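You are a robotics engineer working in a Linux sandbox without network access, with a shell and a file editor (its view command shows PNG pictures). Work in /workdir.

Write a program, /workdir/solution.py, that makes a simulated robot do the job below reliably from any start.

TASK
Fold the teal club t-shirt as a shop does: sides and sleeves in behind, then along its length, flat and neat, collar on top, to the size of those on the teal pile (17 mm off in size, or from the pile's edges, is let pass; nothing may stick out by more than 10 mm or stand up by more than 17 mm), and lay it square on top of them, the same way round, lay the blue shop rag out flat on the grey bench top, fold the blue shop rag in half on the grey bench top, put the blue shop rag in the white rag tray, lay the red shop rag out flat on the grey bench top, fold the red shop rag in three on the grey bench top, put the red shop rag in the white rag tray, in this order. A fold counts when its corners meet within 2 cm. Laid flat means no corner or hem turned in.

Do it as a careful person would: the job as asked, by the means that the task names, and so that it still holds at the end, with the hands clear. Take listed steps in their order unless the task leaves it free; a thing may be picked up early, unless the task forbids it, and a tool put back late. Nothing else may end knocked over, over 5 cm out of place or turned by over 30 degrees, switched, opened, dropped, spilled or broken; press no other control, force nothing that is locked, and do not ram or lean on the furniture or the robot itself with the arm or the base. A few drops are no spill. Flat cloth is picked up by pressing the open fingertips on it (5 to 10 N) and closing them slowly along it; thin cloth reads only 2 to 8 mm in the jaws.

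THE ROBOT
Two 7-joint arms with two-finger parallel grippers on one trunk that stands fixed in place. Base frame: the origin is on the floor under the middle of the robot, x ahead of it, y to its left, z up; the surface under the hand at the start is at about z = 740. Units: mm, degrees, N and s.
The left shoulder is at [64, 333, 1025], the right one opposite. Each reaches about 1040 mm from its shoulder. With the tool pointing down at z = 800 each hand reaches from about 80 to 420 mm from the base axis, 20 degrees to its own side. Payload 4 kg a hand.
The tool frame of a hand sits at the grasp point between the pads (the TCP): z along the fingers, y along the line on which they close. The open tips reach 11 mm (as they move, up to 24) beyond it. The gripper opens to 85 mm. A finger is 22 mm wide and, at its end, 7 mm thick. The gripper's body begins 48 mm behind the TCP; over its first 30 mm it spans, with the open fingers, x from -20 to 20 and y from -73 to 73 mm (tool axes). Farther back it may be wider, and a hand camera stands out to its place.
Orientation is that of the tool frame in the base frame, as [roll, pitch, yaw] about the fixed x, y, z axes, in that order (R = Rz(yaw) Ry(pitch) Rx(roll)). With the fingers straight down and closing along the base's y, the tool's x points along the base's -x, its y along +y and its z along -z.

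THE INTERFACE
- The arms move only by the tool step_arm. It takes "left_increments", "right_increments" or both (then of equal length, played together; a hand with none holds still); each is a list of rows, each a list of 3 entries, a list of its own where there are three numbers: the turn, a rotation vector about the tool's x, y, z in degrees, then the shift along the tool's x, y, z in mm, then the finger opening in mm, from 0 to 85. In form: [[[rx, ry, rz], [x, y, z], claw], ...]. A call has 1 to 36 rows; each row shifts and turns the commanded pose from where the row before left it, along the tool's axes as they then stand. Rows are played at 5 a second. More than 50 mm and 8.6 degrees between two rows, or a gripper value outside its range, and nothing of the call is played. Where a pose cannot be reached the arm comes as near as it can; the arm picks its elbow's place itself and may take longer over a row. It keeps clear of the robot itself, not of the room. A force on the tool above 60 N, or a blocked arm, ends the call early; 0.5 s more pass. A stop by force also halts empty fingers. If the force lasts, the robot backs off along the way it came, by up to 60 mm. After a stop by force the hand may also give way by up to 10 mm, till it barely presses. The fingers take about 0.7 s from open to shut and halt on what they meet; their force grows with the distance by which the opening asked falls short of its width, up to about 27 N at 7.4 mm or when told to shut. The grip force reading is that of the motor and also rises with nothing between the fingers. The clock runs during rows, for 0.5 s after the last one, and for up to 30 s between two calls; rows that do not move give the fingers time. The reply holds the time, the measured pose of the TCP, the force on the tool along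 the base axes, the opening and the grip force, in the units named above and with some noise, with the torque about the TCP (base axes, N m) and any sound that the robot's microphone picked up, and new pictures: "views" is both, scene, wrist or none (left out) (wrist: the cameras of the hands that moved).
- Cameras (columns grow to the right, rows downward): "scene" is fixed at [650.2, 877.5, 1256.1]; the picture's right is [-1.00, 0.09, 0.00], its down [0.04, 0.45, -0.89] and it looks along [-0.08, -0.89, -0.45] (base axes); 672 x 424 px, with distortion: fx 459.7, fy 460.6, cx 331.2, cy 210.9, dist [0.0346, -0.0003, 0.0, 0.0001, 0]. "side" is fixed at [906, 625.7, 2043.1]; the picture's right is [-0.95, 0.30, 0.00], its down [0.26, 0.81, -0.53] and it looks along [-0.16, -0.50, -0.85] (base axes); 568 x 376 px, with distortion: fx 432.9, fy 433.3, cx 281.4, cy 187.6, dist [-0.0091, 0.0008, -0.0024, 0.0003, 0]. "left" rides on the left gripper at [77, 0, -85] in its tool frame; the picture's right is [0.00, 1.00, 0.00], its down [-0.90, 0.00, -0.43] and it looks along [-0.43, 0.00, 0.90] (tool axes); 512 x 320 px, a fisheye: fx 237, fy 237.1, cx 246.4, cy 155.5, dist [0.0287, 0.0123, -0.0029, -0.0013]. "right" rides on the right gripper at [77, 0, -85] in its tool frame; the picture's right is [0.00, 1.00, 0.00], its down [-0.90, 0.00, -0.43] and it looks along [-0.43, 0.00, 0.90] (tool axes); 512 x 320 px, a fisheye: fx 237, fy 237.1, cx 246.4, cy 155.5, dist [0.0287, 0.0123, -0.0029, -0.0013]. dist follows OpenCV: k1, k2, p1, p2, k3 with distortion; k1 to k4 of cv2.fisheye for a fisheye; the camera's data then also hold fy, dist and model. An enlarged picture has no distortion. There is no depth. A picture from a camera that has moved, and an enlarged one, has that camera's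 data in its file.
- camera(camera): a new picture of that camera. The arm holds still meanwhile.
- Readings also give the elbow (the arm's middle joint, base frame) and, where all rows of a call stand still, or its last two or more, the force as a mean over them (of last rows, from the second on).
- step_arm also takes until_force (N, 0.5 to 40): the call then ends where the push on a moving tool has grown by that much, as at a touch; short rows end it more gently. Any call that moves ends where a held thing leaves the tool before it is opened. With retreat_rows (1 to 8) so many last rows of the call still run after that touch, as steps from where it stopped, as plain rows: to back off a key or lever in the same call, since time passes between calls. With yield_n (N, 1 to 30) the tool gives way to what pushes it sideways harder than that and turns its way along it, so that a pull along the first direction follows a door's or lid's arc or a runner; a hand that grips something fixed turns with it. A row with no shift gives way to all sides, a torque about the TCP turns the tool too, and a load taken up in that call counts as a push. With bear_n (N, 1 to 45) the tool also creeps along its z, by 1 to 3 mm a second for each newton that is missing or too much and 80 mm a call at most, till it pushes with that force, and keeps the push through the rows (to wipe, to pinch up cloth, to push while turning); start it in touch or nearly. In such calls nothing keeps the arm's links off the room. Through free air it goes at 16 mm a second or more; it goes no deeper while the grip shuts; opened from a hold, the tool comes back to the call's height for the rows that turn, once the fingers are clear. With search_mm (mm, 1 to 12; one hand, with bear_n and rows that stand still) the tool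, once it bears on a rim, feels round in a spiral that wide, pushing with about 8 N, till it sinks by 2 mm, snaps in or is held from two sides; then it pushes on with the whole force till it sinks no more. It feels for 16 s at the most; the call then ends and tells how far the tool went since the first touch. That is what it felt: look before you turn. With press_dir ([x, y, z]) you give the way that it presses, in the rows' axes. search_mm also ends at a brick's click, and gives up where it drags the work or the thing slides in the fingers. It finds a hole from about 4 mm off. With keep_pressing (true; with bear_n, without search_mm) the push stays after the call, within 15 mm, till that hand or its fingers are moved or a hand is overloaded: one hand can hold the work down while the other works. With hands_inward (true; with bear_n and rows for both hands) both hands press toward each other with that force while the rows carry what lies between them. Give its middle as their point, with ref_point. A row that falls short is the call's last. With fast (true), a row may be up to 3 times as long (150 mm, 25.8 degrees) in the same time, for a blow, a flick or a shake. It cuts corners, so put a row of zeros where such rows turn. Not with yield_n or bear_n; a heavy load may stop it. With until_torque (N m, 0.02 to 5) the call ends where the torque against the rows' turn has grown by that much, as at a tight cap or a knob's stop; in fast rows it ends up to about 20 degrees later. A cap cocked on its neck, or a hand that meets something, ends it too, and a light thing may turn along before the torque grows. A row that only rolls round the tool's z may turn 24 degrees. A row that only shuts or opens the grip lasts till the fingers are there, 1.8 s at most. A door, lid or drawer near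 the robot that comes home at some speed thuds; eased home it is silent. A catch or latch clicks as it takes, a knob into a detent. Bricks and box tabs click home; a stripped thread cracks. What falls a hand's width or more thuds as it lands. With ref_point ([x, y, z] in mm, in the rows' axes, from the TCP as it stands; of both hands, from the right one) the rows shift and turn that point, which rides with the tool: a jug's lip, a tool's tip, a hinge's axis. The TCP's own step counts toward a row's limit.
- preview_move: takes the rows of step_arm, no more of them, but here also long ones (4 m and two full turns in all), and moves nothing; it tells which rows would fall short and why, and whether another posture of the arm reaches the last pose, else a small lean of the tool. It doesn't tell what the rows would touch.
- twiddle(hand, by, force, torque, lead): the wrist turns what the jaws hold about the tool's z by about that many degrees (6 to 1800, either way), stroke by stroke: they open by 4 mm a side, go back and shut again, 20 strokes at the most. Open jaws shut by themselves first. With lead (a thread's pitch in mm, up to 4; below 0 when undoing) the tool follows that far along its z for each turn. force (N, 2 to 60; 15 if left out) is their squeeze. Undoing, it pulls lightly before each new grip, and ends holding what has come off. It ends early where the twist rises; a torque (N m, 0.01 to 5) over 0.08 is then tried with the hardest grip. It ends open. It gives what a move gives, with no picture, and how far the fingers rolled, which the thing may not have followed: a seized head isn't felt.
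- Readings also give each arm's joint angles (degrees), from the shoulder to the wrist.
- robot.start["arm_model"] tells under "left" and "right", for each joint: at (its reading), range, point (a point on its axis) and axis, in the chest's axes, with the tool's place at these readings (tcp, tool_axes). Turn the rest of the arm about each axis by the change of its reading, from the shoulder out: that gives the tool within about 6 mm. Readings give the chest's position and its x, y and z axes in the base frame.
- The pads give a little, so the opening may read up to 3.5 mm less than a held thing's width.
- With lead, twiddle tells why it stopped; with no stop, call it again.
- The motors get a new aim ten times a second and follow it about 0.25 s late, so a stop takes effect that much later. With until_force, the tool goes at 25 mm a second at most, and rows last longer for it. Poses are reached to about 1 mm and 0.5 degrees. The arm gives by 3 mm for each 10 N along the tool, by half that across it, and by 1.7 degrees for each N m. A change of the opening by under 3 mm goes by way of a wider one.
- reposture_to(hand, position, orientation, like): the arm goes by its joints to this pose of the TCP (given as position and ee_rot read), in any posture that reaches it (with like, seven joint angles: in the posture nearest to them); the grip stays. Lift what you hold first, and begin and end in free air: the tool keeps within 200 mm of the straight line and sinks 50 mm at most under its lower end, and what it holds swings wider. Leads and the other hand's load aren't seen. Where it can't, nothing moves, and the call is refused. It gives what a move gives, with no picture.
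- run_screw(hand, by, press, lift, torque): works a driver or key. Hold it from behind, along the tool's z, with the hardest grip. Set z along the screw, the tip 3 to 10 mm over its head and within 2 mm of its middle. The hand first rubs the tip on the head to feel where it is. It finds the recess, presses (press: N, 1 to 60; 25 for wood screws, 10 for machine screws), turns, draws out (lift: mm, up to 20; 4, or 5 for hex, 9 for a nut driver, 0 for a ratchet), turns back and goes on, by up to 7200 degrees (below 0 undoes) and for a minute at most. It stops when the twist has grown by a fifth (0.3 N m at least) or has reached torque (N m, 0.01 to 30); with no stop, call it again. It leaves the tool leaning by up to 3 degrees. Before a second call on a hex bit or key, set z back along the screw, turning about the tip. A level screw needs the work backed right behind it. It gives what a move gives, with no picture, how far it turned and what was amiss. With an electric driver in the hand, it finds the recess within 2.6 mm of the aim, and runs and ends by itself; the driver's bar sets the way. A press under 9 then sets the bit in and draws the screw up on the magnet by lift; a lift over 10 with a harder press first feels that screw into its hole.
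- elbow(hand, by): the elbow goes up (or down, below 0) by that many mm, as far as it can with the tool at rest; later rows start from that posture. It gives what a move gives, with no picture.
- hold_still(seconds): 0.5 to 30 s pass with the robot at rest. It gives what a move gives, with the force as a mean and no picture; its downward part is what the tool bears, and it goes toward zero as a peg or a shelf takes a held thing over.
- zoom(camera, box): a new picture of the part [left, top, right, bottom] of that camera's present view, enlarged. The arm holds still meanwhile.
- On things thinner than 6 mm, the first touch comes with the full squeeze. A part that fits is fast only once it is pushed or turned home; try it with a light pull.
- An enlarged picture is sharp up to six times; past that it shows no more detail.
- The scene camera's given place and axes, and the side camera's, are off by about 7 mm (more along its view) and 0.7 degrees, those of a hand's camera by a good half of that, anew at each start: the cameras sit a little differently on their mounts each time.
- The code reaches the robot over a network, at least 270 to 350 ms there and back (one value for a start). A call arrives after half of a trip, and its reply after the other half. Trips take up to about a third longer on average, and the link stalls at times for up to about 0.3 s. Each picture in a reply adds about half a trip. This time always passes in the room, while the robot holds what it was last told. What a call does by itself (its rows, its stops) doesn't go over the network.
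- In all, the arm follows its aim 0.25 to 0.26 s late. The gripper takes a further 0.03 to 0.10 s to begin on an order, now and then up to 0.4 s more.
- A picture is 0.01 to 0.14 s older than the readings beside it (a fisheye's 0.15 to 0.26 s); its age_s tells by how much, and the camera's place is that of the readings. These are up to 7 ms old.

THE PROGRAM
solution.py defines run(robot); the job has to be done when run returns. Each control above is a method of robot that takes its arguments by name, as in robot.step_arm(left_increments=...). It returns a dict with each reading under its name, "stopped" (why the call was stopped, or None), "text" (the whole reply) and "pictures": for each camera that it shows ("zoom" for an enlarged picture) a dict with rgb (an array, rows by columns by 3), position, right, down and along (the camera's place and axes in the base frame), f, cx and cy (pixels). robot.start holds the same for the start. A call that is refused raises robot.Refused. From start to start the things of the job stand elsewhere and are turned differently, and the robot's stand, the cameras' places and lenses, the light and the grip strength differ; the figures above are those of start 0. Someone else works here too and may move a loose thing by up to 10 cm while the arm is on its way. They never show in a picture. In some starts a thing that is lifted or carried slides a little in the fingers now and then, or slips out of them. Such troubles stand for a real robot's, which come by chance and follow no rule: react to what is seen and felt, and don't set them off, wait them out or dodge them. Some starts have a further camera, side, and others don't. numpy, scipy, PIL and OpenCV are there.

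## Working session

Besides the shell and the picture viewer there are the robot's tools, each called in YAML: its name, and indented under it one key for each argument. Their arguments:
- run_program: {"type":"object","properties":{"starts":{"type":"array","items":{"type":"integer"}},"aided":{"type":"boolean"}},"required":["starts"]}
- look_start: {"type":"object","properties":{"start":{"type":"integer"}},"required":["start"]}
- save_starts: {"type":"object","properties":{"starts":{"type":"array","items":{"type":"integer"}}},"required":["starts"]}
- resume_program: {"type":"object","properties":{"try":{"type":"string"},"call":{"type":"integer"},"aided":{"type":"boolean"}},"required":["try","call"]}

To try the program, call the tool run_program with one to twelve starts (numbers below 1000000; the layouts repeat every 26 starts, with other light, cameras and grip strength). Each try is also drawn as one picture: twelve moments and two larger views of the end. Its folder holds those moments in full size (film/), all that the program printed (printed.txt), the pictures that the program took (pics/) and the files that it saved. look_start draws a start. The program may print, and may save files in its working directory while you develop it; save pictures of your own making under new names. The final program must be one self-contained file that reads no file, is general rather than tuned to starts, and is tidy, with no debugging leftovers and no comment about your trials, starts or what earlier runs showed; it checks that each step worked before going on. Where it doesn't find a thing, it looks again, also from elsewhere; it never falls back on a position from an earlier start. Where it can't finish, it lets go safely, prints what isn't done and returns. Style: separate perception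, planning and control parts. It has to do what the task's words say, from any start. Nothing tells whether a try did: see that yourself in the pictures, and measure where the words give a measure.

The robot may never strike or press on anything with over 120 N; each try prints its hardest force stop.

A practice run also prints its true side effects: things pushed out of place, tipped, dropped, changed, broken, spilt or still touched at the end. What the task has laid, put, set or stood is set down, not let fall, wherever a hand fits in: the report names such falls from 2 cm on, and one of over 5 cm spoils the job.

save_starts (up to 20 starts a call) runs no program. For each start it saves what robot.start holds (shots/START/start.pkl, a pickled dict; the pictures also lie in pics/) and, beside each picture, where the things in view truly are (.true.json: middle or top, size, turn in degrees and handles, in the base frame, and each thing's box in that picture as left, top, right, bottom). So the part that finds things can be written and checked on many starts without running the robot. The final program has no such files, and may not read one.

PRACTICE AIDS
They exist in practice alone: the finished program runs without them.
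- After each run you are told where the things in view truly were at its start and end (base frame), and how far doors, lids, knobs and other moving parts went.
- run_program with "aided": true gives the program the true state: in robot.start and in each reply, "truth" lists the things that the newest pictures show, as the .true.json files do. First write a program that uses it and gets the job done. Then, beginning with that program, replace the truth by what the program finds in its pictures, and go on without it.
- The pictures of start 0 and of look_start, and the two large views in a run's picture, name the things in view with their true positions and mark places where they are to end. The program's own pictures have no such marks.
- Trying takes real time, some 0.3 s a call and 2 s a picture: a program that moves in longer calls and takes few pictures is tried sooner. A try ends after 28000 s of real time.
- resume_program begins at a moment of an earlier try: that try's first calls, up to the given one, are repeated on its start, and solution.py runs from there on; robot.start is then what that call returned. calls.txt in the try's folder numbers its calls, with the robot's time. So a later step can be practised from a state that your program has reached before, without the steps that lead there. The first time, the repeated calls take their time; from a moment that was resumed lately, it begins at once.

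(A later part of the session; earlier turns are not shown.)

```bash
cd /workdir; cat src/k_job.py
```

```text
def farthest_tips(shape, place, count=4):
    """The outline's tips that lie farthest from a place, well apart from each other."""
    tips = []
    for point in shape.rim[np.argsort(-np.linalg.norm(shape.rim - place, axis=1))]:
        if len(tips) < count and all(length(point - tip) > 70 for tip in tips):
            tips.append(point)
    return tips


def two_ends(shape):
    first = farthest_tips(shape, shape.centre, 1)[0]
    second = farthest_tips(shape, first, 1)[0]
    return farthest_tips(shape, second, 1)[0], second


def tip_grip(shape, tip):
    return Grip.across(tip, shape.outward(tip), 44, 35, play=45)


def middle_grips(shape, room):
    """Grips on the middle of a cloth, for when no tip of it can be had."""
    spot = shape.points[shape.inside(shape.points).argmax()]
    return [Grip(spot, direction(angle), 50, 25, play=45, floor=room.floor_at(spot)) for angle in (0, 90)]


def is_free(shape, lie, point):
    """Whether a point of the pattern's outline shows where it should, clear of the other layer."""
    return lie.clearance(point) > 12 and abs(shape.inside(lie.at(point))) < 28


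def as_planned(place, outward, reach):
    """Stands in for Shape.edge where a move is only thought through."""
    return place


def shoulder(across):
    half = np.array(SHIRT_HALF[3:6], float)
    return np.array([np.interp(abs(across), half[:, 1], half[:, 0]), across])


def side_folds(edge, lie, side, crease, outward):
    """The ways to fold one side of the shirt, with its sleeve, in over the line through crease."""
    grips = [Grip.across(edge(lie.spread((down, side * across)), outward, 50), outward, V['sw'], V['sd'], play=25)
             for down, across in ((V['cuff'], 231), (V['hemd'], 157))]
    goals = [grip.edge - 2 * ((grip.edge - crease) @ outward + V['bulge']) * outward for grip in grips]
    return (Move(grips, fold_stops(grips, goals, BENCH + V['sfloor'], lean), -outward, V['swipe']) for lean in (30, 12))


def hem_folds(edge, strip):
    """The ways to fold the hem of the strip, whose axis points to the collar, up toward the collar."""
    crease = strip.at(strip.size[0] / 2 - V['L'], 0)
    grips = [Grip.across(edge(strip.at(-strip.size[0] / 2, across), -strip.axis, 30), -strip.axis, V['mw'], V['md'], play=25)
             for across in (V['hemw'], -V['hemw'])]
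    goals = [grip.edge + 2 * ((crease - grip.edge) @ strip.axis - V['hbulge']) * strip.axis for grip in grips]
    return (Move(grips, fold_stops(grips, goals, BENCH + V['hfloor'], lean), strip.axis, V['mwipe']) for lean in (30, 12, 0))


def fold_grips(edge, packet):
    """Grips on the fold that the packet's axis points to."""
    return [Grip.across(edge(packet.at(packet.size[0] / 2, across), packet.axis, 25), packet.axis, V['pw'], V['pd'], play=20)
            for across in (V['ps'], -V['ps'])]


def pile_transfers(edge, packet, pile):
    """The ways to lift the packet by its fold and lay it on the pile, turned over."""
    grips, goal = fold_grips(edge, packet), Box(pile.at(V['pback'], 0), -pile.axis, packet.size)
    for lean in sorted({V['tlean'], V['tlean'] / 2, 0}, reverse=True):
        yield Move(grips, transfer_stops(grips, packet, goal, PILE_TOP + V['pfloor'], True, lean), goal.axis, V['pwipe'], result=goal)


class ShirtWork:
    """Lays the shirt flat, face down; folds it; and turns it over onto the pile."""

    HOME = np.array([520.0, 20.0])
    DETOUR = 500.0

    def __init__(self, worker):
        self.worker, self.eyes, self.room = worker, worker.eyes, worker.room
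        self.cloth, self.name = "teal", CLOTHS["teal"]
        self.lies, self.limit = [], math.inf

    def clear_pile(self):
        """Takes any rag that lies on the pile or against it out of the way."""
        for cloth in ("blue", "red"):
            for _ in range(4):
                shape = self.room.cloths.get(cloth)
                if shape and self.room.pile.distance(shape.rim).min() > 45:
                    break
                shape = self.eyes.look(cloth)
                grips = [tip_grip(shape, tip) for tip in farthest_tips(shape, self.room.pile.centre)
                         if self.room.pile.distance(tip) > 45]
                expected = None
                try:
                    expected, _ = self.worker.draw_out(cloth, shape, grips + middle_grips(shape, self.room), 330,
                                                       np.array([800.0, self.room.left - 200]), range(0, 360, 30))
                except Trouble as trouble:
                    hook('trouble', trouble)
                    self.worker.fingers.put_down()
                self.eyes.look(cloth, expected)

    def cost(self, moves):
        """What the first of these moves that the arms allow would cost them; infinite if there is none."""
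        return next((holds[0].cost + 60 * rank for rank, holds in enumerate(map(self.worker.holds, moves)) if holds), math.inf)

    def effort(self, lie):
        """What it would cost the arms to fold the shirt from where it lies flat, and to put it away."""
        down, half, total = direction(lie.angle), V['W'] / 2, 0.0
        folds = [side_folds(as_planned, lie, side, lie.at((0, side * half)), side * left_of(down)) for side in (1, -1)]
        for moves in folds + [hem_folds(as_planned, Box(lie.at((SHIRT_LENGTH / 2, 0)), -down, (SHIRT_LENGTH, 2 * half)))]:
            total += self.cost(moves)
            if total == math.inf:
                return total
        packet = Box(lie.at((V['L'] / 2, 0)), down, (V['L'], 2 * half))
        return total + min(self.cost(pile_transfers(as_planned, packet, self.room.pile)), self.DETOUR)

    def good_lies(self):
        """The lies of the flat shirt from which all of the folding can be done; the easiest first."""
        def bother(places, bearing):
            middles, hems = (places + direction(bearing) * SHIRT_LENGTH * share for share in (0.5, 1))
            return (0.3 * np.linalg.norm(middles - self.HOME, axis=1) + np.maximum(hems[:, 0] - 780, 0)
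                    + 0.3 * abs(wrap(bearing, 180)) + 0.3 * abs(wrap(bearing - heading(self.room.pile.axis))))

        found = []
        for bearings in (range(-75, 76, 15), range(135, 226, 15)):
            placings = self.room.placings("teal", cover_points((SHIRT - (5, 0)) * (1, 1.06)), bearings, bother)
            for origin, angle, cost in itertools.islice(placings, 12):
                lie = Lie(SHIRT, *origin, angle)
                found.append((cost + self.effort(lie), lie))
                if sum(cost < self.DETOUR for cost, _ in found) >= 5:
                    break
            if sum(cost < self.DETOUR for cost, _ in found) >= 2:
                break
        hook('lies', *['%.0f:%d,%d,%d' % (cost, *lie.origin, lie.angle) for cost, lie in found])
        found.sort(key=lambda entry: entry[0])
        self.limit = found[0][0] + 130
        return [lie for cost, lie in found if cost < self.limit]

    def flatten(self):
        expected = held = None
        self.lies = self.good_lies()
        for _ in range(V['moves']):
            shape = self.eyes.look("teal", expected)
            flat, creased = shape.fit(SHIRT)
            lie = creased if creased.score > flat.score + 0.035 else flat
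            hook('fit', shape, lie, flat, creased)
            hook('gaps', shape.inside(flat.spread(SHIRT[[2, 5, 6, 9, 10, 13, 14, 17]])))
            if flat.score > V['sflat'] and not shape.printed:
                if self.effort(flat) < self.limit:
                    return shape, flat
                self.lies.sort(key=lambda good: length(good.origin - flat.origin) < 50 and abs(wrap(good.angle - flat.angle)) < 15)
            try:
                expected, held = self.open(shape, lie, held)
            except Trouble as trouble:
                hook('trouble', trouble)
                self.worker.fingers.put_down()
                expected = held = None
        raise Trouble("the t-shirt does not come to lie flat")

    def lays(self, shape, lie):
        """The ways to lay the shirt out by its shoulders or by the corners of its hem, as arguments of lay_out."""
        shoulders, hems = [shoulder(V['U']), shoulder(-V['U'])], [SHIRT[9], SHIRT[10]]
        for pair, ahead in ((shoulders, -1), (hems, 1)):
            if all(is_free(shape, lie, p) for p in pair) and lie.over(pair[0]) == lie.over(pair[1]):
                face_up = shape.printed == (lie.over(pair[0]) == lie.over((150, 0)))
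                ways = [lie.way(p, (ahead, (0.45 if ahead < 0 else 1) * np.sign(p[1]))) for p in pair]
                edges = [(shape.edge if ahead < 0 else shape.tip)(lie.at(p), way, 35) for p, way in zip(pair, ways)]
                line, bearing = pair[0][0] - 20 * ahead, 90 - 90 * ahead
                yield dict(grips=[Grip.across(edge, way, V['lw'], V['ld']) for edge, way in zip(edges, ways)],
                           footprint=(SHIRT * (1, 1.08) - (line, 0)) * ahead, home=self.HOME,
                           wanted=bearing + (self.lies[0].angle if self.lies else 0),
                           lead=lie.way(pair[0], (ahead, 0)) * (-1 if face_up else 1), span=2 * pair[0][1] - 20,
                           unroll=not face_up and V['sunroll'],
                           targets=[(good.at((line, 0)), good.angle + bearing) for good in self.lies])

    def open(self, shape, lie, held):
        """One move toward having the shirt flat, face down and in a good lie; held is where a hand last drew it to."""
        worker = self.worker
        lays = list(self.lays(shape, lie)) if lie.score > 0.82 else []
        for lay in lays + [dict(lay, targets=None) for lay in lays]:
            with contextlib.suppress(NoWay):
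                return worker.lay_out("teal", shape, **lay), None
        ends = two_ends(shape)
        if held is not None and length(ends[0] - ends[1]) > 465:
            with contextlib.suppress(NoWay):
                return worker.lay_out("teal", shape, [tip_grip(shape, tip) for tip in ends],
                                      np.array([(0.0, 265), (0, -265), (-300, -150), (-300, 150)]), self.HOME), None
        grips = [tip_grip(shape, tip) for tip in farthest_tips(shape, shape.centre if held is None else held)]
        return worker.draw_out("teal", shape, grips + middle_grips(shape, self.room), 520, self.HOME + (60, 0),
                               (90, 270, 75, 105, 255, 285))

    def fold(self, shape, lie):
        """Folds the flat shirt; gives its shape and its box, whose axis points away from the collar."""
        worker, out = self.worker, left_of(direction(lie.angle))
        worker.move("fold the first side", side_folds(shape.edge, lie, 1, lie.at((0, V['W'] / 2 + V['first'])), out))
        shape = self.eyes.look("teal")
        crease = np.array([shape.edge(lie.at((down, V['W'] / 2 - 10)), out, 40) for down in np.linspace(70, 400, 12)])
        hook('crease', (crease - lie.origin) @ out)
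        down = unit(crease[-4:].mean(0) - crease[:4].mean(0))
        moved = shape.refit(SHIRT, [*lie.origin, lie.angle, heading(out), V['W'] / 2])
        hook('fit', shape, moved, lie, moved)
        if moved.score > 0.92 and abs(wrap(moved.angle - lie.angle)) < 15:
            lie = moved
        worker.move("fold the second side", side_folds(shape.edge, lie, -1, crease.mean(0) - left_of(down) * V['W'], -left_of(down)))
        shape = self.eyes.look("teal", z=BENCH + 6)
        strip = shape.box(-down).reaching(shape.rim)
        hook('box', strip)
        hook('strip', self, shape, strip)
        worker.move("fold the hem up", hem_folds(shape.edge, strip))
        return self.look_at_packet(Box(strip.at((strip.size[0] - V['L']) / 2, 0), -strip.axis, (V['L'], V['W'])))

    def turns(self, shape, packet):
        """Moves that put the packet down elsewhere on the bench; first those to where it can go on the pile from."""
        grips, pile = fold_grips(shape.edge, packet), self.room.pile

        def bother(places, bearing):
            return (0.4 * np.linalg.norm(places - self.HOME, axis=1) + abs(wrap(bearing - heading(pile.axis)))
                    + 3 * max(abs(wrap(bearing - heading(packet.axis))) - 90, 0))

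        footprint = cover_points(Box((0, 0), (1, 0), packet.size + 60).outline())
        goals = [Box(place, direction(bearing), packet.size) for place, bearing, _ in
                 itertools.islice(self.room.placings("teal", footprint, range(0, 360, 15), bother), 8)]
        handy = (goal for goal in goals if self.cost(pile_transfers(as_planned, goal, pile)) < math.inf)
        for goal in itertools.chain(handy, goals):
            yield Move(grips, transfer_stops(grips, packet, goal, BENCH + 2), goal.axis, 4, True, goal)

    def put_away(self, shape, packet):
        pile = self.eyes.pile()
        for _ in range(3):
            if self.cost(pile_transfers(shape.edge, packet, pile)) < math.inf:
                break
            goal = self.worker.move("turn the t-shirt", self.turns(shape, packet))
            shape, packet = self.look_at_packet(goal)
        goal = self.worker.move("put the t-shirt on the pile", pile_transfers(shape.edge, packet, pile))
        shape = self.eyes.look("teal", goal.outline(), z=PILE_TOP + 10, with_pile=True)
        box = shape.box(pile.axis).reaching(shape.rim)
        hook('box', box, pile.local(box.centre), wrap(heading(box.axis) - heading(pile.axis)))
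        return shape, box

    def look_at_packet(self, expected):
        """The packet's shape and its box, whose axis points to its fold."""
        shape = self.eyes.look("teal", expected.outline(), z=BENCH + 10)
        box = shape.box(-expected.axis).reaching(shape.rim)
        hook('box', box)
        return shape, Box(box.centre, -box.axis, box.size)
```

```bash
cd /workdir; cat src/l_rags.py src/z_dev.py exp/e19.py
```

```text
def showing_hems(shape):
    """The pairs of square corners that are the two ends of one hem; the clearest first."""
    found = []
    for a, b in itertools.combinations(shape.corners(), 2):
        line, span = unit(b.tip - a.tip), length(b.tip - a.tip)
        out = left_of(line) * np.sign(left_of(line) @ a.outward)
        askew = max(abs(wrap(heading(a.outward) - heading(out - line))), abs(wrap(heading(b.outward) - heading(out + line))))
        if RAG_SIDE - 40 < span < RAG_SIDE + 16 and askew < 24 and max(a.flaw, b.flaw) < 24:
            found.append((a.flaw + b.flaw + 0.5 * askew + 0.4 * abs(span - RAG_SIDE) + 0.1 * abs(wrap(heading(out), 180)), a, b, out))
    return [entry[1:] for entry in sorted(found, key=lambda entry: entry[0])]


def rag_tip_grip(shape, tip):
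    out = shape.outward(tip)
    if V['tip'] == 'pleat':
        return Grip(tip - V['tipd'] * out, out, V['tipw'], V['tipd'] - 10, play=30)
    return Grip.across(tip, out, V['tipw'], V['tipd'], play=45)


def corner_grip(shape, corner, out):
    """A grip near a square corner, on the side that faces out."""
    toward = min(corner.ways, key=lambda way: abs(way @ out))
    return Grip.across(shape.edge(corner.tip + V['sc'] * toward, out, 15), out, V['hw'], V['hd'], play=20)


def hem_grip(shape, corner, side, distance):
    """A grip on one of a corner's sides."""
    way = corner.ways[side]
    out = left_of(way) * np.sign(left_of(way) @ corner.outward)
    return Grip.across(shape.edge(corner.tip + distance * way, out, 20), out, V['hw'], V['hd'], play=30)


def rag_corners(shape, lie):
    return np.array([shape.tip(lie.at(point), lie.way(point, point), 40) for point in RAG])


def lies_flat(shape):
    """Whether the rag shows at its full size, with four sharp corners."""
    if shape.area < 0.85 * RAG_SIDE ** 2:
        return False
    lie = shape.fit(RAG)[0]
    corners = rag_corners(shape, lie)
    sides = np.linalg.norm(corners - np.roll(corners, 1, 0), axis=1)
    hook('flaws', round(lie.score, 3), sides, [round(shape.bluntness(corner), 2) for corner in corners])
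    return (lie.score > 0.94 and shape.area > V['farea'] and sides.min() > RAG_SIDE - 18
            and max(shape.bluntness(corner) for corner in corners) < V['blunt'])


class RagWork:
    """Lays a rag flat, folds it and puts it in the tray."""

    HOME = np.array([530.0, 20.0])

    def __init__(self, worker, cloth, layers):
        self.worker, self.eyes, self.room = worker, worker.eyes, worker.room
        self.cloth, self.layers, self.name = cloth, layers, CLOTHS[cloth]

    def flatten(self):
        expected, done = None, []
        for _ in range(V['moves']):
            shape = self.eyes.look(self.cloth, expected)
            hook('corners', shape)
            if lies_flat(shape):
                hook('flat', True)
                return shape
            try:
                expected, move = self.open(shape, done)
            except Trouble as trouble:
                hook('trouble', trouble)
                self.worker.fingers.put_down()
                expected, move = None, ("slip", None)
            done.append(move)
        raise Trouble(f"the {self.name} does not come to lie flat")

    def open(self, shape, done):
        """One move toward having the rag flat; done holds the moves so far: their kind and the place held."""
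        worker, kinds = self.worker, [move[0] for move in done]
        stuck = kinds[-1:] == ["hem"] and shape.area < 45000
        footprint = RAG - (RAG_SIDE / 2 - 20, 0)
        for a, b, out in [] if stuck else showing_hems(shape)[:2]:
            with contextlib.suppress(NoWay):
                hook('kind', 'hem', V['var'])
                return worker.lay_out(self.cloth, shape, [corner_grip(shape, c, out) for c in (a, b)], footprint, self.HOME, out, unroll=True), ("hem", None)
        sides = [(corner, side) for corner in shape.corners() if corner.flaw < 14 for side in (0, 1)]
        sides.sort(key=lambda entry: 3 * entry[0].flaw - entry[0].runs[entry[1]])
        for corner, side in sides[:3] if shape.area > 45000 and kinds[-2:] != ["part"] * 2 else []:
            if corner.runs[side] > 146 + V['sc']:
                far = hem_grip(shape, corner, side, min(corner.runs[side] - 16, 264 - V['sc']))
                with contextlib.suppress(NoWay):
                    hook('kind', 'part', V['var'])
                    return worker.lay_out(self.cloth, shape, [corner_grip(shape, corner, far.outward), far], footprint, self.HOME, far.outward, unroll=True), ("part", None)
        for corner, side in sides[:4] if kinds[-1:] != ["slant"] else []:
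            tip = farthest_tips(shape, corner.tip, 1)[0]
            if corner.runs[side] > 80 and length(tip - corner.tip) > 300:
                grips = [hem_grip(shape, corner, side, min(corner.runs[side] - 20, V['offd'])), rag_tip_grip(shape, tip)]
                with contextlib.suppress(NoWay):
                    hook('kind', 'slant', corner.runs[side])
                    return worker.lay_out(self.cloth, shape, grips, np.array([(15.0, 170), (15, -170), (-90, -200), (-230, 0), (-90, 200)]), self.HOME), ("slant", None)
        held = done[-1][1] if kinds[-1:] == ["draw"] else None
        tips = farthest_tips(shape, shape.centre if held is None else held)
        if held is None:
            tips = [corner.tip for corner in shape.corners() if corner.flaw < 10 and min(corner.runs) < 180] + tips
        hook('kind', 'draw')
        expected, place = worker.draw_out(self.cloth, shape, [rag_tip_grip(shape, tip) for tip in tips] + middle_grips(shape, self.room), 370,
                                          self.HOME, (90, 270, 75, 105, 255, 285, 60, 120, 240, 300))
        return expected, ("draw", place)

    def ways_to_fold(self, shape):
        space = self.room.space(self.cloth)
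        for hint in V['hints']:
            box = shape.box(hint)
            sides = left_of(box.axis), -left_of(box.axis)
            along = box.size[0] * (0.5 - 1 / self.layers)
            spots = [shape.edge(box.at(along, 0) + side * box.size[1] / 2, side, 25) - V['rin'] * side for side in sides]
            if self.layers == 2:
                grips = [Grip(spot, box.axis, V['rw'], V['rw'] / 2, play=10) for spot in spots]
                stops = halving_stops(grips, -box.axis, RAG_SIDE / 2 - grips[0].spare)
            else:
                grips = [Grip(spot, box.axis, V['rw'], V['rw'] / 2, play=10, slide=V['zslide']) for spot in spots]
                run = box.size[0] * 2 / 3 - V['zb'] - (1 - V['zslide']) * grips[0].spare
                stops = fold_stops(grips, [spot - run * box.axis for spot in spots], BENCH + V['zf'], V['flean'])
            if space(stops[-1].places - 30 * box.axis).min() > 5:
                yield Move(grips, stops, -box.axis, V['wipe'], result=-box.axis)

    def fold(self, shape):
        """Folds the flat rag; gives its shape and its box, whose axis points to the fold that was held."""
        way = self.worker.move(f"fold the {self.name}", self.ways_to_fold(shape))
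        shape = self.eyes.look(self.cloth, z=BENCH + 5)
        box = shape.box(way)
        hook('box', box)
        return shape, box

    def ways_to_tray(self, shape, box, tray):
        if self.layers == 3:
            box = Box(box.centre, -box.axis, box.size)
        floor = TRAY_FLOOR + V['rfloor'] * (self.layers == 3)
        for across in (V['cs'], 68):
            for way in sorted((left_of(tray.axis), -left_of(tray.axis)), key=lambda way: -way @ box.axis):
                goal = Box(tray.centre - V['back'] * way, way, box.size)
                grips = [Grip.across(shape.edge(box.at(box.size[0] / 2, sign * across), box.axis, 25), box.axis, V['cw'], V['cd'], play=15,
                                     dip=V['dip'], slide=V['cslide']) for sign in (1, -1)]
                yield Move(grips, transfer_stops(grips, box, goal, floor), way, V['cforth'], V['cunroll'], goal)

    def put_away(self, shape, box):
        goal = self.worker.move(f"put the {self.name} in the tray", self.ways_to_tray(shape, box, self.eyes.tray()))
        shape = self.eyes.look(self.cloth, goal.outline(), z=TRAY_FLOOR + 4)
        box = shape.box(goal.axis * (-1 if self.layers == 3 else 1))
        hook('box', box)
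        return shape, box


import pickle,traceback,os
np.set_printoptions(precision=1,suppress=True,linewidth=170)
V=dict(n=6,press=7,flean=30,tlean=25,early=1,tlow=4,wipe=20,rise=1,wrel=20,taut=1.5,slack=14,drag1=140,drag2=70,drag3=8,U=165,snap=False,film=False,
 arc=((0.15, 0.42, 0), (0.5, 0.8, 0), (0.78, 0.66, 0.5), (0.94, 0.33, 1), (1.0, 0.0, 1)),moves=9,hints=((1,0),(-1,0),(0,1),(0,-1)),rin=13,rw=42,rlean=30,rdrag=25,rlow=4,zb=0,zf=4,zslide=1,cw=44,cd=34,cs=85,back=8,cforth=2,cunroll=True,
 farea=71000,blunt=1.5,rfloor=5,weak=1.85,uback=10,uforth=12,kpress=5,tip='across',tipw=44,tipd=35,sc=14,hw=44,hd=34,offd=120,var='',dip=0,cslide=0,
 cuff=136,hemd=415,bulge=3,sfloor=2,sw=36,sd=28,swipe=20,hemw=72,L=225,hbulge=6,hfloor=8,mw=40,md=32,mwipe=20,W=185,first=5,pw=50,pd=40,ps=62,pback=8,pfloor=2,pwipe=35,sflat=0.95,lw=40,ld=32,sunroll=True)
NAMES=dict(teal='teal club t-shirt',blue='blue shop rag',red='red shop rag')
LOG=open('log.txt','w');D=dict(n=0,k=0)
def log(*a): print(*a,file=LOG,flush=True)
class Spy:
    def __init__(s,r): s.r=r;s.start=r.start;s.Refused=r.Refused;s.n=0;s.t=0;s.truth={}
    def __getattr__(s,name):
        def f(**k):
            t=time.time();rep=getattr(s.r,name)(**k);s.n+=1;s.t=rep.get('t') or s.t
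            for th in rep.get('truth') or []: s.truth[th['name']+('_top' if 'top' in th else '')]=th
            hs=[h for h in HANDS if h+'_increments' in k or k.get('hand')==h]
            odd=[l[:150] for l in rep['text'].split('\n') if ':' not in l[:24] and 'allow a turn' not in l and name not in('camera','zoom')]
            log('  #%d'%s.n,name,len(k.get(hs[0]+'_increments',[])) if hs else k.get('camera'),{a:b for a,b in k.items() if a in('bear_n','until_force','fast')} or '','t',rep.get('t') or '',*['%s %s F%s w%s q%s'%(h[0],np.round(rep[h+'_position']).astype(int),np.array(rep[h+'_force']),rep[h+'_width'],np.round(rep[h+'_joint angles'][:3]).astype(int)) for h in hs if h+'_position' in rep],*odd)
            return rep
        return f
def shown(s):
    c=s.colours;g=c[...,0]-(c[...,1]+c[...,2])/3+4.9
    return np.ascontiguousarray((np.clip(np.exp(np.stack([g+c[...,2],g,g+c[...,1]],-1))-3,0,255)*(s.merit>0)[...,None]).astype(np.uint8))
DG=Grid((200,-450),(900,650),1.25)
def poly(P,col=(0,255,255),closed=True): cv2.polylines(D['im'],[(DG.index(np.array(P))[:,::-1]*8).astype(np.int32)],closed,col,1,cv2.LINE_AA,3)
def text(t,row=0): cv2.putText(D['im'],t,(8,60+26*row),0,0.8,(255,255,255),2)
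def save(): cv2.imwrite('o%02d.jpg'%D['n'],D['im'],[cv2.IMWRITE_JPEG_QUALITY,92])
def SCENE(J):
    if 'scene' not in D: D['scene']=J.body.robot.camera(camera='scene')['pictures']['scene']
    return D['scene']
def survey(J,key=None):
    f='/workdir/out/survey_%s.pkl'%key
    if key and os.path.exists(f):
        d=pickle.load(open(f,'rb'));E=J.eyes;E.mounts,E.colours=d['m'],d['c'];E.sample=E.view('left',d['p']);R=J.room;R.left,R.right=d['lr'];R.pile,R.tray=Box(*d['pile']),Box(*d['tray']);return
    J.eyes.survey();R=J.room
    if key: pickle.dump(dict(m=J.eyes.mounts,c=J.eyes.colours,p=J.body.picture('left'),lr=(R.left,R.right),pile=(R.pile.centre,R.pile.axis,R.pile.size),tray=(R.tray.centre,R.tray.axis,R.tray.size)),open(f,'wb'))
def hook(kind,*a):
    J=D['J'];R=D['R']
    if kind=='look':
        cloth,shape,views=a;D['n']+=1;D['im']=shown(Sight(DG,shape.sight.z,views));t=R.truth.get(NAMES[cloth])
        log('LOOK',D['n'],cloth,'t',R.t,'area %.0f'%shape.area,'views',len(views),*([t['own_corners'],t.get('neck'),'open',t['lies_open'],'top',t['top_z']] if t else []))
        if t: text('top %d open %.2f'%(t['top_z']-740,t['lies_open']),1)
        for b in (J.room.pile,J.room.tray): poly(b.outline(),(200,200,200))
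        s=shape.sight;pickle.dump(dict(cloth=cloth,corner=s.grid.corner,z=s.z,colours=cv2.imencode('.jpg',shown(s),[cv2.IMWRITE_JPEG_QUALITY,96])[1],mask=np.packbits(shape.mask),shape=s.grid.shape,truth=t),open('s%02d.pkl'%D['n'],'wb'))
        save()
    elif kind=='fit':
        shape,lie,flat,creased=a;log('FIT flat %.3f creased %.3f'%(flat.score,creased.score),shape.printed)
        text('%.2f %.2f'%(flat.score,creased.score))
        if lie.score>0.8:
            P=lie.spread(lie.pattern);poly(P)
            if lie.creased: poly(lie.mirror(P),(255,0,255))
        save()
    elif kind=='corners':
        for c in a[0].corners():
            poly([c.tip+c.ways[0]*c.runs[0],c.tip,c.tip+c.ways[1]*c.runs[1]],closed=False)
        log('CORNERS',*['%s %.0f %s'%(c.tip.round(),c.flaw,np.round(c.runs)) for c in a[0].corners()]);save()
    elif kind=='box':
        log('BOX',a[0].centre,'%.1f'%heading(a[0].axis),a[0].size,*a[1:]);poly(a[0].outline());text('%d x %d'%tuple(a[0].size));save()
    elif kind=='plan':
        name,grips,holds,stops=a
        log('PLAN',name,'#%d'%R.n,*['%s %s %s -> %s %s'%(h.hand[0],h.grip.edge.round(),h.pinch[3:].round(),stops[-1].places[h.index].round(),h.pose(stops[-1])[3:].round()) for h in holds]);text(name,2)
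        P=np.array([(*h.grip.edge,740) for h in holds]+[(*stops[-1].places[h.index],740) for h in holds]);D['focus']=np.vstack([P+(50,0,0),P-(50,0,0),P+(0,0,140)])
        for h in holds:
            t=h.pinch[:3]+tool_axes(h.pinch)@fingertips(h.grip.opening);c=direction(h.pinch[3]+90);col=(0,255,0) if h.hand=='left' else (0,120,255)
            for sg in(1,-1): poly(Box(t[:2]+sg*c*(h.grip.opening/2+3.5),c,(7,22)).outline(),col)
            poly([s.places[h.index] for s in stops[-3:]],col,False)
        save()
    elif callable(V.get(kind)): V[kind](*a)
    elif kind=='strip': pass
    elif kind in('hover','pinched','laid','released','film'):
        if kind in('pinched','laid'): log(kind.upper(),*[J.body.width(h.hand) for h in a[0]])
        if V['film'] and kind!='hover':
            P=D['focus'];c=SCENE(J);q=(P-c['position'])@np.array([c['right'],c['down'],c['along']]).T;px=q[:,:2]/q[:,2:]*c['f']+(c['cx'],c['cy'])
            lo,hi=np.clip(px.min(0),0,(600,380)),np.clip(px.max(0),30,(671,423));im=J.body.robot.zoom(camera='scene',box=[int(v) for v in(*lo,*hi)])['pictures']['zoom']['rgb'][...,::-1]
            im=cv2.resize(im,(480,int(480*im.shape[0]/im.shape[1])),interpolation=cv2.INTER_AREA);cv2.putText(im,'%d %s'%(D['n'],kind),(2,30),0,0.5,(0,255,255));D['f']=D.get('f',0)+1;cv2.imwrite('f%02d.jpg'%D['f'],im)
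        if V['snap'] and kind!='hover':
            h=a[0][0].hand;p=J.body.picture(h);D['k']+=1;im=p['rgb'][90:290,146:346,::-1].copy();cv2.putText(im,'%d %s'%(D['n'],kind),(2,12),0,0.4,(0,255,255));cv2.imwrite('w%02d.jpg'%D['k'],im)
    else: log(kind.upper(),*a)
def closeup(place,label,half=45,z=BENCH+3):
    J=D['J'];hand='left' if place[1]>0 else 'right';arm=J.body.arms[hand];yaw=J.body.pose(hand)[3]
    pose=arm.posed((*place,z+75),yaw);pose[:2]-=(tool_axes(pose)@(45,0,0))[:2]
    if length(J.body.pose(hand)[:3]-pose[:3])<130: J.body.go({hand:[pose]},openings={hand:85})
    else: J.body.travel({hand:pose},{hand:85})
    g=Grid.around([place],half,half/150);v=J.eyes.closer(hand,J.eyes.sample.from_pose(J.body.pose(hand)),Box(place,(1,0),(2*half,2*half)).outline(),z)
    im=np.clip(v.top(g,z)[0][...,::-1]*1.3,0,255).astype(np.uint8).copy();cv2.putText(im,label,(2,30),0,0.5,(0,255,255));D['k']+=1;cv2.imwrite('w%02d.jpg'%D['k'],im)
def run(robot):
    D['start']=STARTS.get(tuple(int(v) for v in robot.start['pictures'].get('scene',{'position':[0,0]})['position'][:2]))
    D['R']=Spy(robot);log('KEYS',list(robot.start),os.getcwd(),time.time())
    if 'arm_model' not in robot.start or 'left_position' not in robot.start:
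        r=robot.hold_still(seconds=0.5);D['R'].start={'chest position':[0.1,-0.1,1024.8],**robot.start,**r,'arm_model':MODEL};D['t0']=r['t']
    D['J']=Worker(D['R'])
    try: main(D['J'],D['start'])
    except Exception: log(traceback.format_exc());print(traceback.format_exc()[-200:])
def pat(J,spots,force,floor=BENCH+30):
    B=J.body
    for p in spots:
        h='left' if p[1]>0 else 'right';arm=B.arms[h];yaw=arm.yaws(p,0)[0]
        pose=arm.posed((*p,floor+12),yaw,point=fingertips(20))
        if length(B.pose(h)[:3]-pose[:3])<160: B.go({h:[pose]})
        else: B.travel({h:pose},{h:20})
        B.play({h:[shifted(pose,(0.3*(k%2),0),-min(k+1,3)*5) for k in range(8)]},bear_n=force)
        B.follow({h:[shifted(B.pose(h),up=35)]})
def main(J,start):
    J.eyes.survey()
    k=[0,1,2,3,5,7,8,9,11,14,15,19].index(start) if start is not None else 0
    V.update([dict(),dict(swipe=45,mwipe=40),dict(sw=44,sd=34,swipe=45,mw=44,md=36,mwipe=40),dict(sw=40,sd=24,swipe=38,md=28,mwipe=35)][k%4])
    V.update([dict(tlean=25),dict(tlean=0,pw=44,pd=34),dict(tlean=35,pw=44,pd=30,ps=66)][k%3])
    V['sunroll']=k%2==0
    S=ShirtWork(J)
    try:
        S.clear_pile();shape,lie=S.flatten();shape,box=S.fold(shape,lie);V['wrel']=30;shape,box=S.put_away(shape,box)
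    except Trouble as e:
        log('TROUBLE',e);J.fingers.put_down();sh=J.eyes.look('teal')
        try: J.draw_out('teal',sh,[tip_grip(sh,t) for t in farthest_tips(sh,sh.centre)],400,np.array([900.,30.]),(90,270));J.eyes.look('teal',np.array([[750,-200],[950,200],[750,200.]]))
        except Trouble as e: log('TROUBLE',e);J.fingers.put_down()
    V['wrel']=20
    G=[dict(var='V1',tip='pleat',tipw=50,tipd=55,sc=42,hw=44,hd=34),dict(var='V2',tip='across',tipw=44,tipd=35,sc=14,hw=60,hd=52),dict(var='V3',tip='across',tipw=70,tipd=62,sc=55,hw=48,hd=38),dict(var='V4',tip='across',tipw=44,tipd=35,sc=14,hw=44,hd=34)]
    A={0.8:V['arc'],1.0:((0.15,0.5,0),(0.5,1.0,0),(0.78,0.8,0.5),(0.94,0.38,1),(1.0,0.0,1))}
    for c,n in(('blue',2),('red',3)):
        V.update(G[(k+2*(n-2))%4],moves=7);W=RagWork(J,c,n)
        if n==3: V.update([dict(cw=44,cd=34,cunroll=True),dict(cw=44,cd=34,cunroll=False,cforth=10),dict(cw=50,cd=42,cunroll=True,dip=4)][k%3],zb=(0,-10)[k%2],arc=A[(0.8,1.0)[k//2%2]],back=0)
        else: V.update([dict(cw=44,cd=34),dict(cw=36,cd=24,dip=3,cslide=1)][k//4%2])
        log('VAR',c,*['%s=%s'%(a,V[a]) for a in('var','zb','cw','cd','cunroll','dip')],V['arc'][1][1])
        try:
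            try: shape=W.flatten()
            except Trouble as e:
                log('TROUBLE',e);J.fingers.put_down();shape=J.eyes.look(c)
                if shape.area<64000: return
            shape,box=W.fold(shape);W.put_away(shape,box)
        except Trouble as e: log('TROUBLE',e);J.fingers.put_down();return
        V.update(dip=0,cslide=0)
    J.eyes.look('blue',J.room.tray.outline(),z=TRAY_FLOOR+4)
```

```bash
cd /workdir; cat src/g_plan.py
```

```text
# ======================================================================================
# Planning
# ======================================================================================

class Room:
    """What the arms and the cloths have to keep clear of."""

    NEAR, FAR, STAND_TOP = 200.0, 990.0, 900.0

    def __init__(self):
        self.right, self.left = -490.0, 500.0
        self.pile = self.tray = None
        self.cloths = {}

    def arm_gap(self, balls):
        """How far rows of balls keep from the walls, the robot's stand, the bench and what stands on it."""
        x, y, z = np.moveaxis(balls, -1, 0)
        under = z - BALL_RADII * (np.arange(len(BALL_RADII)) < len(BALL_RADII) - 1)
        gaps = [y - BALL_RADII - self.right - 12, self.FAR - x - BALL_RADII, under[..., :-1] - BENCH - 4,
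                np.maximum(x - self.NEAR + 15, z - self.STAND_TOP) - BALL_RADII]
        if self.pile:
            gaps.append(np.maximum(self.pile.distance(balls[..., :2]) - BALL_RADII - 12, under - PILE_TOP - 3))
        if self.tray:
            off_rim = np.abs((np.abs(self.tray.local(balls[..., :2])) - self.tray.size / 2 + 2).max(-1))
            gaps.append(np.maximum(off_rim - BALL_RADII, under - TRAY_RIM - 6))
        return min(gap.min() for gap in gaps)

    def finger_gap(self, spots, floor):
        """How far fingertips at these places keep from the tray's rim and from the sides of the pile."""
        off_rim = np.abs((np.abs(self.tray.local(spots)) - self.tray.size / 2 + 2).max(-1)).min() - 2
        return math.inf if floor >= PILE_TOP else min(off_rim, self.pile.distance(spots).min() - 6)

    def floor_at(self, place):
        """The height of what lies under a place."""
        if self.pile.distance(place) == 0:
            return PILE_TOP
        return TRAY_FLOOR if self.tray.distance(place) == 0 else BENCH

    def space(self, cloth):
        """A function that tells how far places lie from the bench's edges and from the other things."""
        grid = Grid((100, -760), (1100, 860), 8.0)
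        places = grid.places()
        x, y = np.moveaxis(places, -1, 0)
        free = (x > self.NEAR) & (x < self.FAR) & (y > self.right) & (y < self.left)
        for box in (self.pile, self.tray):
            free &= box.distance(places) > 0
        for other, shape in self.cloths.items():
            if other != cloth:
                free &= shape.inside(places) < 0
        field = grid.cell * (ndimage.distance_transform_edt(free) - ndimage.distance_transform_edt(~free))
        return lambda spots: grid.read(field, spots)

    def placings(self, cloth, footprint, bearings, bother):
        """Places, bearings and costs for a footprint (points along and across the bearing); the best first.

        bother(places, bearing) adds what else speaks against them.
        """
        space = self.space(cloth)
        places = Grid((220, -500), (900, 700), 20.0).places().reshape(-1, 2)
        found = []
        for bearing in bearings:
            crowding = np.maximum(28 - space(places[:, None] + rotated(footprint, bearing)), 0)
            costs = 4 * crowding.max(1) + 8 * crowding.mean(1) + bother(places, bearing)
            found += [(costs[i], bearing, places[i]) for i in np.argsort(costs)[:40]]
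        given = []
        for cost, bearing, place in sorted(found, key=lambda entry: entry[0]):
            if not any(abs(wrap(bearing - b)) < 20 and length(place - p) < 50 for b, p in given):
                given.append((bearing, place))
                yield place, bearing, cost


class Grip:
    """Where and how to pinch cloth.

    The fingers come down round spot and close along outward, or up to play degrees off it. The hand
    slides meanwhile, so that one finger may stay put. spare is the cloth beyond the pinch.
    """

    def __init__(self, spot, outward, opening, spare, play=30, slide=0.0, floor=BENCH, dip=0.0):
        self.spot, self.outward = np.asarray(spot, float), unit(outward)
        self.opening, self.spare, self.play, self.floor, self.dip = opening, spare, play, floor, dip
        self.slide = -slide * opening / 2 * self.outward
        self.held = self.spot + self.slide
        self.edge = self.held + self.outward * spare

    @classmethod
    def across(cls, edge, outward, opening, depth, **options):
        """Rolls an edge up against the outer finger; the inner one comes down so deep within the cloth."""
        grip = cls(edge - unit(outward) * (depth - opening / 2), outward, opening, depth - 4, **options)
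        grip.edge = np.asarray(edge, float)
        return grip


class Stop:
    """A moment of a move: where the fingertips are, and by how much the cloth has turned since the pinch."""

    def __init__(self, places, heights, turn=0.0, pace=45.0, lean=(0.0, 0.0)):
        self.places = np.reshape(places, (-1, 2))
        self.heights = np.broadcast_to(heights, len(self.places))
        self.turn, self.pace, self.lean = turn, pace, np.asarray(lean)


class Move:
    """Grips, the stops that they go through, and how they let go.

    At the end the held edges face along ways, and the fingers go on that way by stroke. An edge that
    was turned over is stroked flat; any other is unrolled. result is where the cloth should then lie.
    """

    def __init__(self, grips, stops, ways, stroke, unroll=False, result=None):
        self.grips, self.stops, self.stroke, self.unroll, self.result = grips, stops, stroke, unroll, result
        self.ways = np.broadcast_to(ways, (len(grips), 2))
        self.back = (max(grip.spare for grip in grips) + V['uback']) * unroll
        self.opening = self.back + 4 if unroll else V['wrel']

    def finger_gap(self, room):
        """How far the fingers keep from the tray and the pile as they let go."""
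        first, last = (-self.back, self.stroke + self.opening) if self.unroll else (
            -self.opening / 2, self.stroke + self.opening / 2)
        end = self.stops[-1]
        return min(room.finger_gap(finger_track(place, way, first, last), end.heights[0])
                   for place, way in zip(end.places, self.ways))


def finger_track(place, way, first, last):
    """Points of the patch that fingers cover, from first to last along a way."""
    along, across = np.meshgrid(np.linspace(first - 7, last + 7, 15), (-11, 0, 11))
    return place + along[..., None] * way + across[..., None] * left_of(way)


class Stance:
    """A hand over a grip, turned to a yaw and tilted about the line on which it closes."""

    HOVER = 9.0

    def __init__(self, hand, arm, room, grip, yaw, tilt):
        self.hand, self.arm, self.room, self.grip, self.known = hand, arm, room, grip, {}
        height = grip.floor + self.HOVER + 11 * abs(math.sin(math.radians(tilt)))
        self.pose = tool_at((*grip.spot, height), yaw, tilt * direction(yaw) - grip.dip * grip.outward, fingertips(grip.opening))

    def posture(self, swivel):
        """The arm's joints and balls, or None if it cannot stand so."""
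        if swivel not in self.known:
            joints = self.arm.natural(self.pose, swivel)
            balls = None if joints is None else self.arm.balls(joints)
            self.known[swivel] = (joints, balls) if joints is not None and self.room.arm_gap(balls) > 0 else None
        return self.known[swivel]


class Hold:
    """One hand's way of taking a grip and carrying it through stops; its lean turns with the cloth."""

    def __init__(self, stance, index, stops, lean):
        self.stance, self.index, self.stops, self.lean = stance, index, stops, lean
        self.hand, self.arm, self.grip, self.pinch = stance.hand, stance.arm, stance.grip, stance.pose
        self.traced, self.posture, self.cost = {}, None, 0.0

    def pose(self, stop):
        place, yaw = stop.places[self.index], self.pinch[3] + stop.turn
        lean = rotated(self.lean, stop.turn) + stop.lean
        pose = self.arm.posed((*place, stop.heights[self.index]), yaw, lean, fingertips())
        return shifted(pose, up=np.abs(tool_axes(pose)[2, :2]) @ (11, 8))

    def way(self):
        return [shifted(self.pinch, self.grip.slide, 12)] + [self.pose(stop) for stop in self.stops]

    def hand_balls(self):
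        return np.array([pose[:3] + HAND_BALLS @ tool_axes(pose).T for pose in self.way])

    def balls(self, counts, swivel):
        """The arm's balls along the move, or None if it can't be made."""
        if swivel not in self.traced:
            keys = [self.pinch] + self.way
            poses = [a + (b - a) * k / n for a, b, n in zip(keys, keys[1:], counts) for k in range(1, n + 1)]
            traced = self.arm.trace(self.stance.posture(swivel)[0], poses)
            self.traced[swivel] = traced[1] if traced and self.stance.room.arm_gap(traced[1]) > 0 else None
        return self.traced[swivel]


def hold_choices(hand, arm, room, grips, index, stops):
    """The ways in which a hand may take one of the grips, each with a cost and the elbow's swivel."""
    grip, choices = grips[index], []
    inward = unit(grips[1 - index].held - grip.held) if len(grips) == 2 else np.array([0, -SIDE[hand]])
    for off in (0, grip.play, -grip.play):
        closing = rotated(grip.outward, off)
        if room.finger_gap(finger_track(grip.spot, closing, -grip.opening / 2, grip.opening / 2), grip.floor) < 7:
            continue
        for yaw, tilt in itertools.product(arm.yaws(grip.spot, heading(closing) - 90), (0, 15, -15, 30, -30, 45, -45)):
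            stance = Stance(hand, arm, room, grip, yaw, tilt)
            twist = max(abs(yaw + stop.turn - arm.mid_yaw(stop.places[index])) for stop in stops)
            if twist < 185 and 250 < arm.upright(stance.pose)[4] < arm.upper + arm.fore - 14:
                for lean in (0, 16, 32, 48):
                    hold = Hold(stance, index, stops, lean * inward)
                    cost = 18 * bool(off) + 0.5 * abs(tilt) + 0.5 * lean + 0.25 * max(twist - 90, 0)
                    choices += [(cost + 0.6 * abs(swivel), hold, swivel) for swivel in (0, 45, -45)]
    return sorted(choices, key=lambda choice: choice[0])[:250]


def plan_holds(arms, resting, room, grips, stops, effort=160):
    """The holds with which the hands can take these grips through these stops, or None.

    resting holds the balls of each arm when it is out of the way.
    """
    tips = [np.array([(*grip.edge, grip.floor) for grip in grips])] * 2
    tips += [np.column_stack([stop.places, stop.heights]) for stop in stops]
    turns = np.abs(np.diff([0, 0] + [stop.turn for stop in stops]))
    counts = [1 + int(max(np.linalg.norm(b - a, axis=1).max() / 70, turn / 20))
              for a, b, turn in zip(tips, tips[1:], turns)]
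    teams = []
    for hands in itertools.permutations(HANDS, len(grips)):
        stretch = sum(max(max(length(t[i] - arms[h].shoulder) for t in tips) - 650, 0) for i, h in enumerate(hands))
        crossed = max(max(SIDE[hands[0]] * (t[-1, 1] - t[0, 1]) for t in tips), 0)
        if stretch < 680 and crossed < 130:
            choices = [hold_choices(h, arms[h], room, grips, i, stops) for i, h in enumerate(hands)]
            teams += [(0.1 * stretch + 0.2 * crossed + sum(c[0] for c in team), team) for team in itertools.product(*choices)]

    @functools.cache
    def can_stand(*stances):
        postures = [stance.posture(swivel) for stance, swivel in stances]
        return all(postures) and (len(postures) == 1 or arms_apart(postures[0][1], postures[1][1]) > 0)

    @functools.cache
    def hands_clear(*holds):
        return len(holds) == 1 or arms_apart(holds[0].hand_balls, holds[1].hand_balls) > 0

    for cost, team in sorted(teams, key=lambda entry: entry[0]):
        holds, balls = [hold for _, hold, _ in team], []
        if (any(hold.traced.get(swivel, True) is None for _, hold, swivel in team)
                or not can_stand(*((hold.stance, swivel) for _, hold, swivel in team)) or not hands_clear(*holds)):
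            continue
        for _, hold, swivel in team:
            effort -= 0.01 if swivel in hold.traced else 1
            balls.append(hold.balls(counts, swivel))
            if balls[-1] is None:
                break
        else:
            if arms_apart(balls[0], balls[1] if len(team) == 2 else resting[OTHER[holds[0].hand]]) > 0:
                for _, hold, swivel in team:
                    hold.posture, hold.cost = hold.stance.posture(swivel)[0], cost
                return holds
        if effort < 0:
            break
    return None


def hang_stops(grips, centre, hang, above, turn):
    """Stops that lift held cloth till it hangs free and bring the grips above these places."""
    spots = np.array([grip.held for grip in grips])
    middle, goal = spots.mean(0), above.mean(0)
    start = middle + np.clip(0.6 * (centre - middle), -120, 120)
    start += (np.clip(start, (380, -250), (640, 330)) - start) * 0.6
    stops = [Stop(spots, grips[0].floor + 45), Stop(spots - middle + start, BENCH + hang + 40)]
    steps = 1 + int(abs(turn) / 40)
    for k in range(1, steps + 1):
        share = k / steps
        apart = rotated(spots - middle, share * turn) * (1 - share) + rotated(above - goal, (share - 1) * turn) * share
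        stops.append(Stop(start + (goal - start) * share + apart, BENCH + hang + 40 - 20 * share, share * turn))
    return stops


def lay_stops(ends, bearing, run, turn):
    """Stops that draw hanging cloth out on the bench, toward a bearing, till the grips are at the ends."""
    last = min(70.0, 0.3 * run)
    return [Stop(ends - last * direction(bearing), BENCH + 0.45 * last, turn), Stop(ends, BENCH + 3, turn, pace=25)]


def fold_stops(grips, goals, floor, lean):
    """Stops that turn the held flap over, so that the edge at each grip comes to lie at its goal."""
    held = np.array([grip.edge - grip.outward * grip.spare for grip in grips])
    inward = unit(np.mean(goals, axis=0) - held.mean(0))
    runs = np.array([goal - inward * grip.spare for grip, goal in zip(grips, goals)]) - held
    flaps = np.linalg.norm(runs, axis=1) / 2
    return [Stop(held + along * runs, floor + 3 + up * flaps, pace=25, lean=-share * lean * inward)
            for along, up, share in V['arc']]


def halving_stops(grips, way, hang):
    """Stops that lift a ridge till both halves of the cloth hang from it, and lay them down, one on the other."""
    held = np.array([grip.held for grip in grips])
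    lean = -V['rlean'] * way
    return [Stop(held, BENCH + 0.6 * hang, pace=25), Stop(held, BENCH + hang + 20, pace=25),
            Stop(held + 0.3 * hang * way, BENCH + 0.92 * hang, pace=15),
            Stop(held + (0.8 * hang + 0.7 * V['rdrag']) * way, BENCH + 0.35 * hang, pace=15, lean=lean),
            Stop(held + (hang + V['rdrag']) * way, BENCH + V['rlow'], pace=15, lean=lean)]


def transfer_stops(grips, packet, goal, floor, flip=False, lean=0.0):
    """Stops that lift a folded cloth by the edge that its box's axis points to, and lay it into the box goal.

    That edge ends up where the axis of goal points to; with flip, the other face comes up.
    """
    turn = wrap(heading(goal.axis) - heading(packet.axis) + 180 * flip)
    held = np.array([grip.edge - grip.outward * grip.spare for grip in grips])
    middle = held.mean(0)
    ahead = packet.local(middle)[0]
    hang = ahead + packet.size[0] / 2
    high = max(floor, PILE_TOP) + hang + 40
    start, end = middle - 0.8 * hang * packet.axis, goal.at(ahead + goal.size[0] / 2 - packet.size[0] / 2, 0)
    above = end - goal.axis * (hang + V['drag3'])
    stops = [Stop(held - back * hang * packet.axis, grips[0].floor + 10 + up * hang, pace=25)
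             for back, up in ((0.15, 0.3), (0.5, 0.72), (0.8, 1.05))]
    for share in np.linspace(0, 1, 2 + int(abs(turn) / 30)):
        stops.append(Stop(start + (above - start) * share + rotated(held - middle, share * turn), high, share * turn, pace=25))
    apart = rotated(held - middle, turn)
    lean = -lean * goal.axis
    stops.append(Stop(above + apart, floor + hang + 14, turn, pace=8, lean=lean))
    stops += [Stop(end + apart - goal.axis * (back * hang + drag * V['drag3']), floor + V['tlow'] + up * hang, turn, pace=15, lean=lean)
              for back, drag, up in ((0.85, 1, 0.9), (0.55, 0.6, 0.66), (0.2, 0.2, 0.3), (0, 0, 0))]
    return stops


def camera_poses(arms, sample, outline):
    """Hands and poses from which a hand's camera sees most of an outline; the best first."""
    middle = (outline.min(0) + outline.max(0)) / 2
    found = []
    for hand, height, ahead, turn in itertools.product(HANDS, (400, 490, 580), (-70, -20, 30, 80), (0, 90)):
        yaw = 180 - turn * SIDE[hand]
        place = np.clip(middle + ahead * direction(yaw + 180), (330, -380), (760, 640))
        pose = arms[hand].posed((*place, BENCH + height), yaw, -10 * direction(yaw), CAMERA_ON_TOOL)
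        seen = sample.from_pose(pose).sees(outline, BENCH).mean()
        found.append((600 * (1 - seen) + 0.12 * height + 0.15 * length(place - middle) + 0.25 * turn
                      + 0.5 * length(pose[4:]) + 0.1 * max(-SIDE[hand] * place[1], -60), hand, pose))
    return [(hand, pose) for _, hand, pose in sorted(found, key=lambda entry: entry[0])]
```

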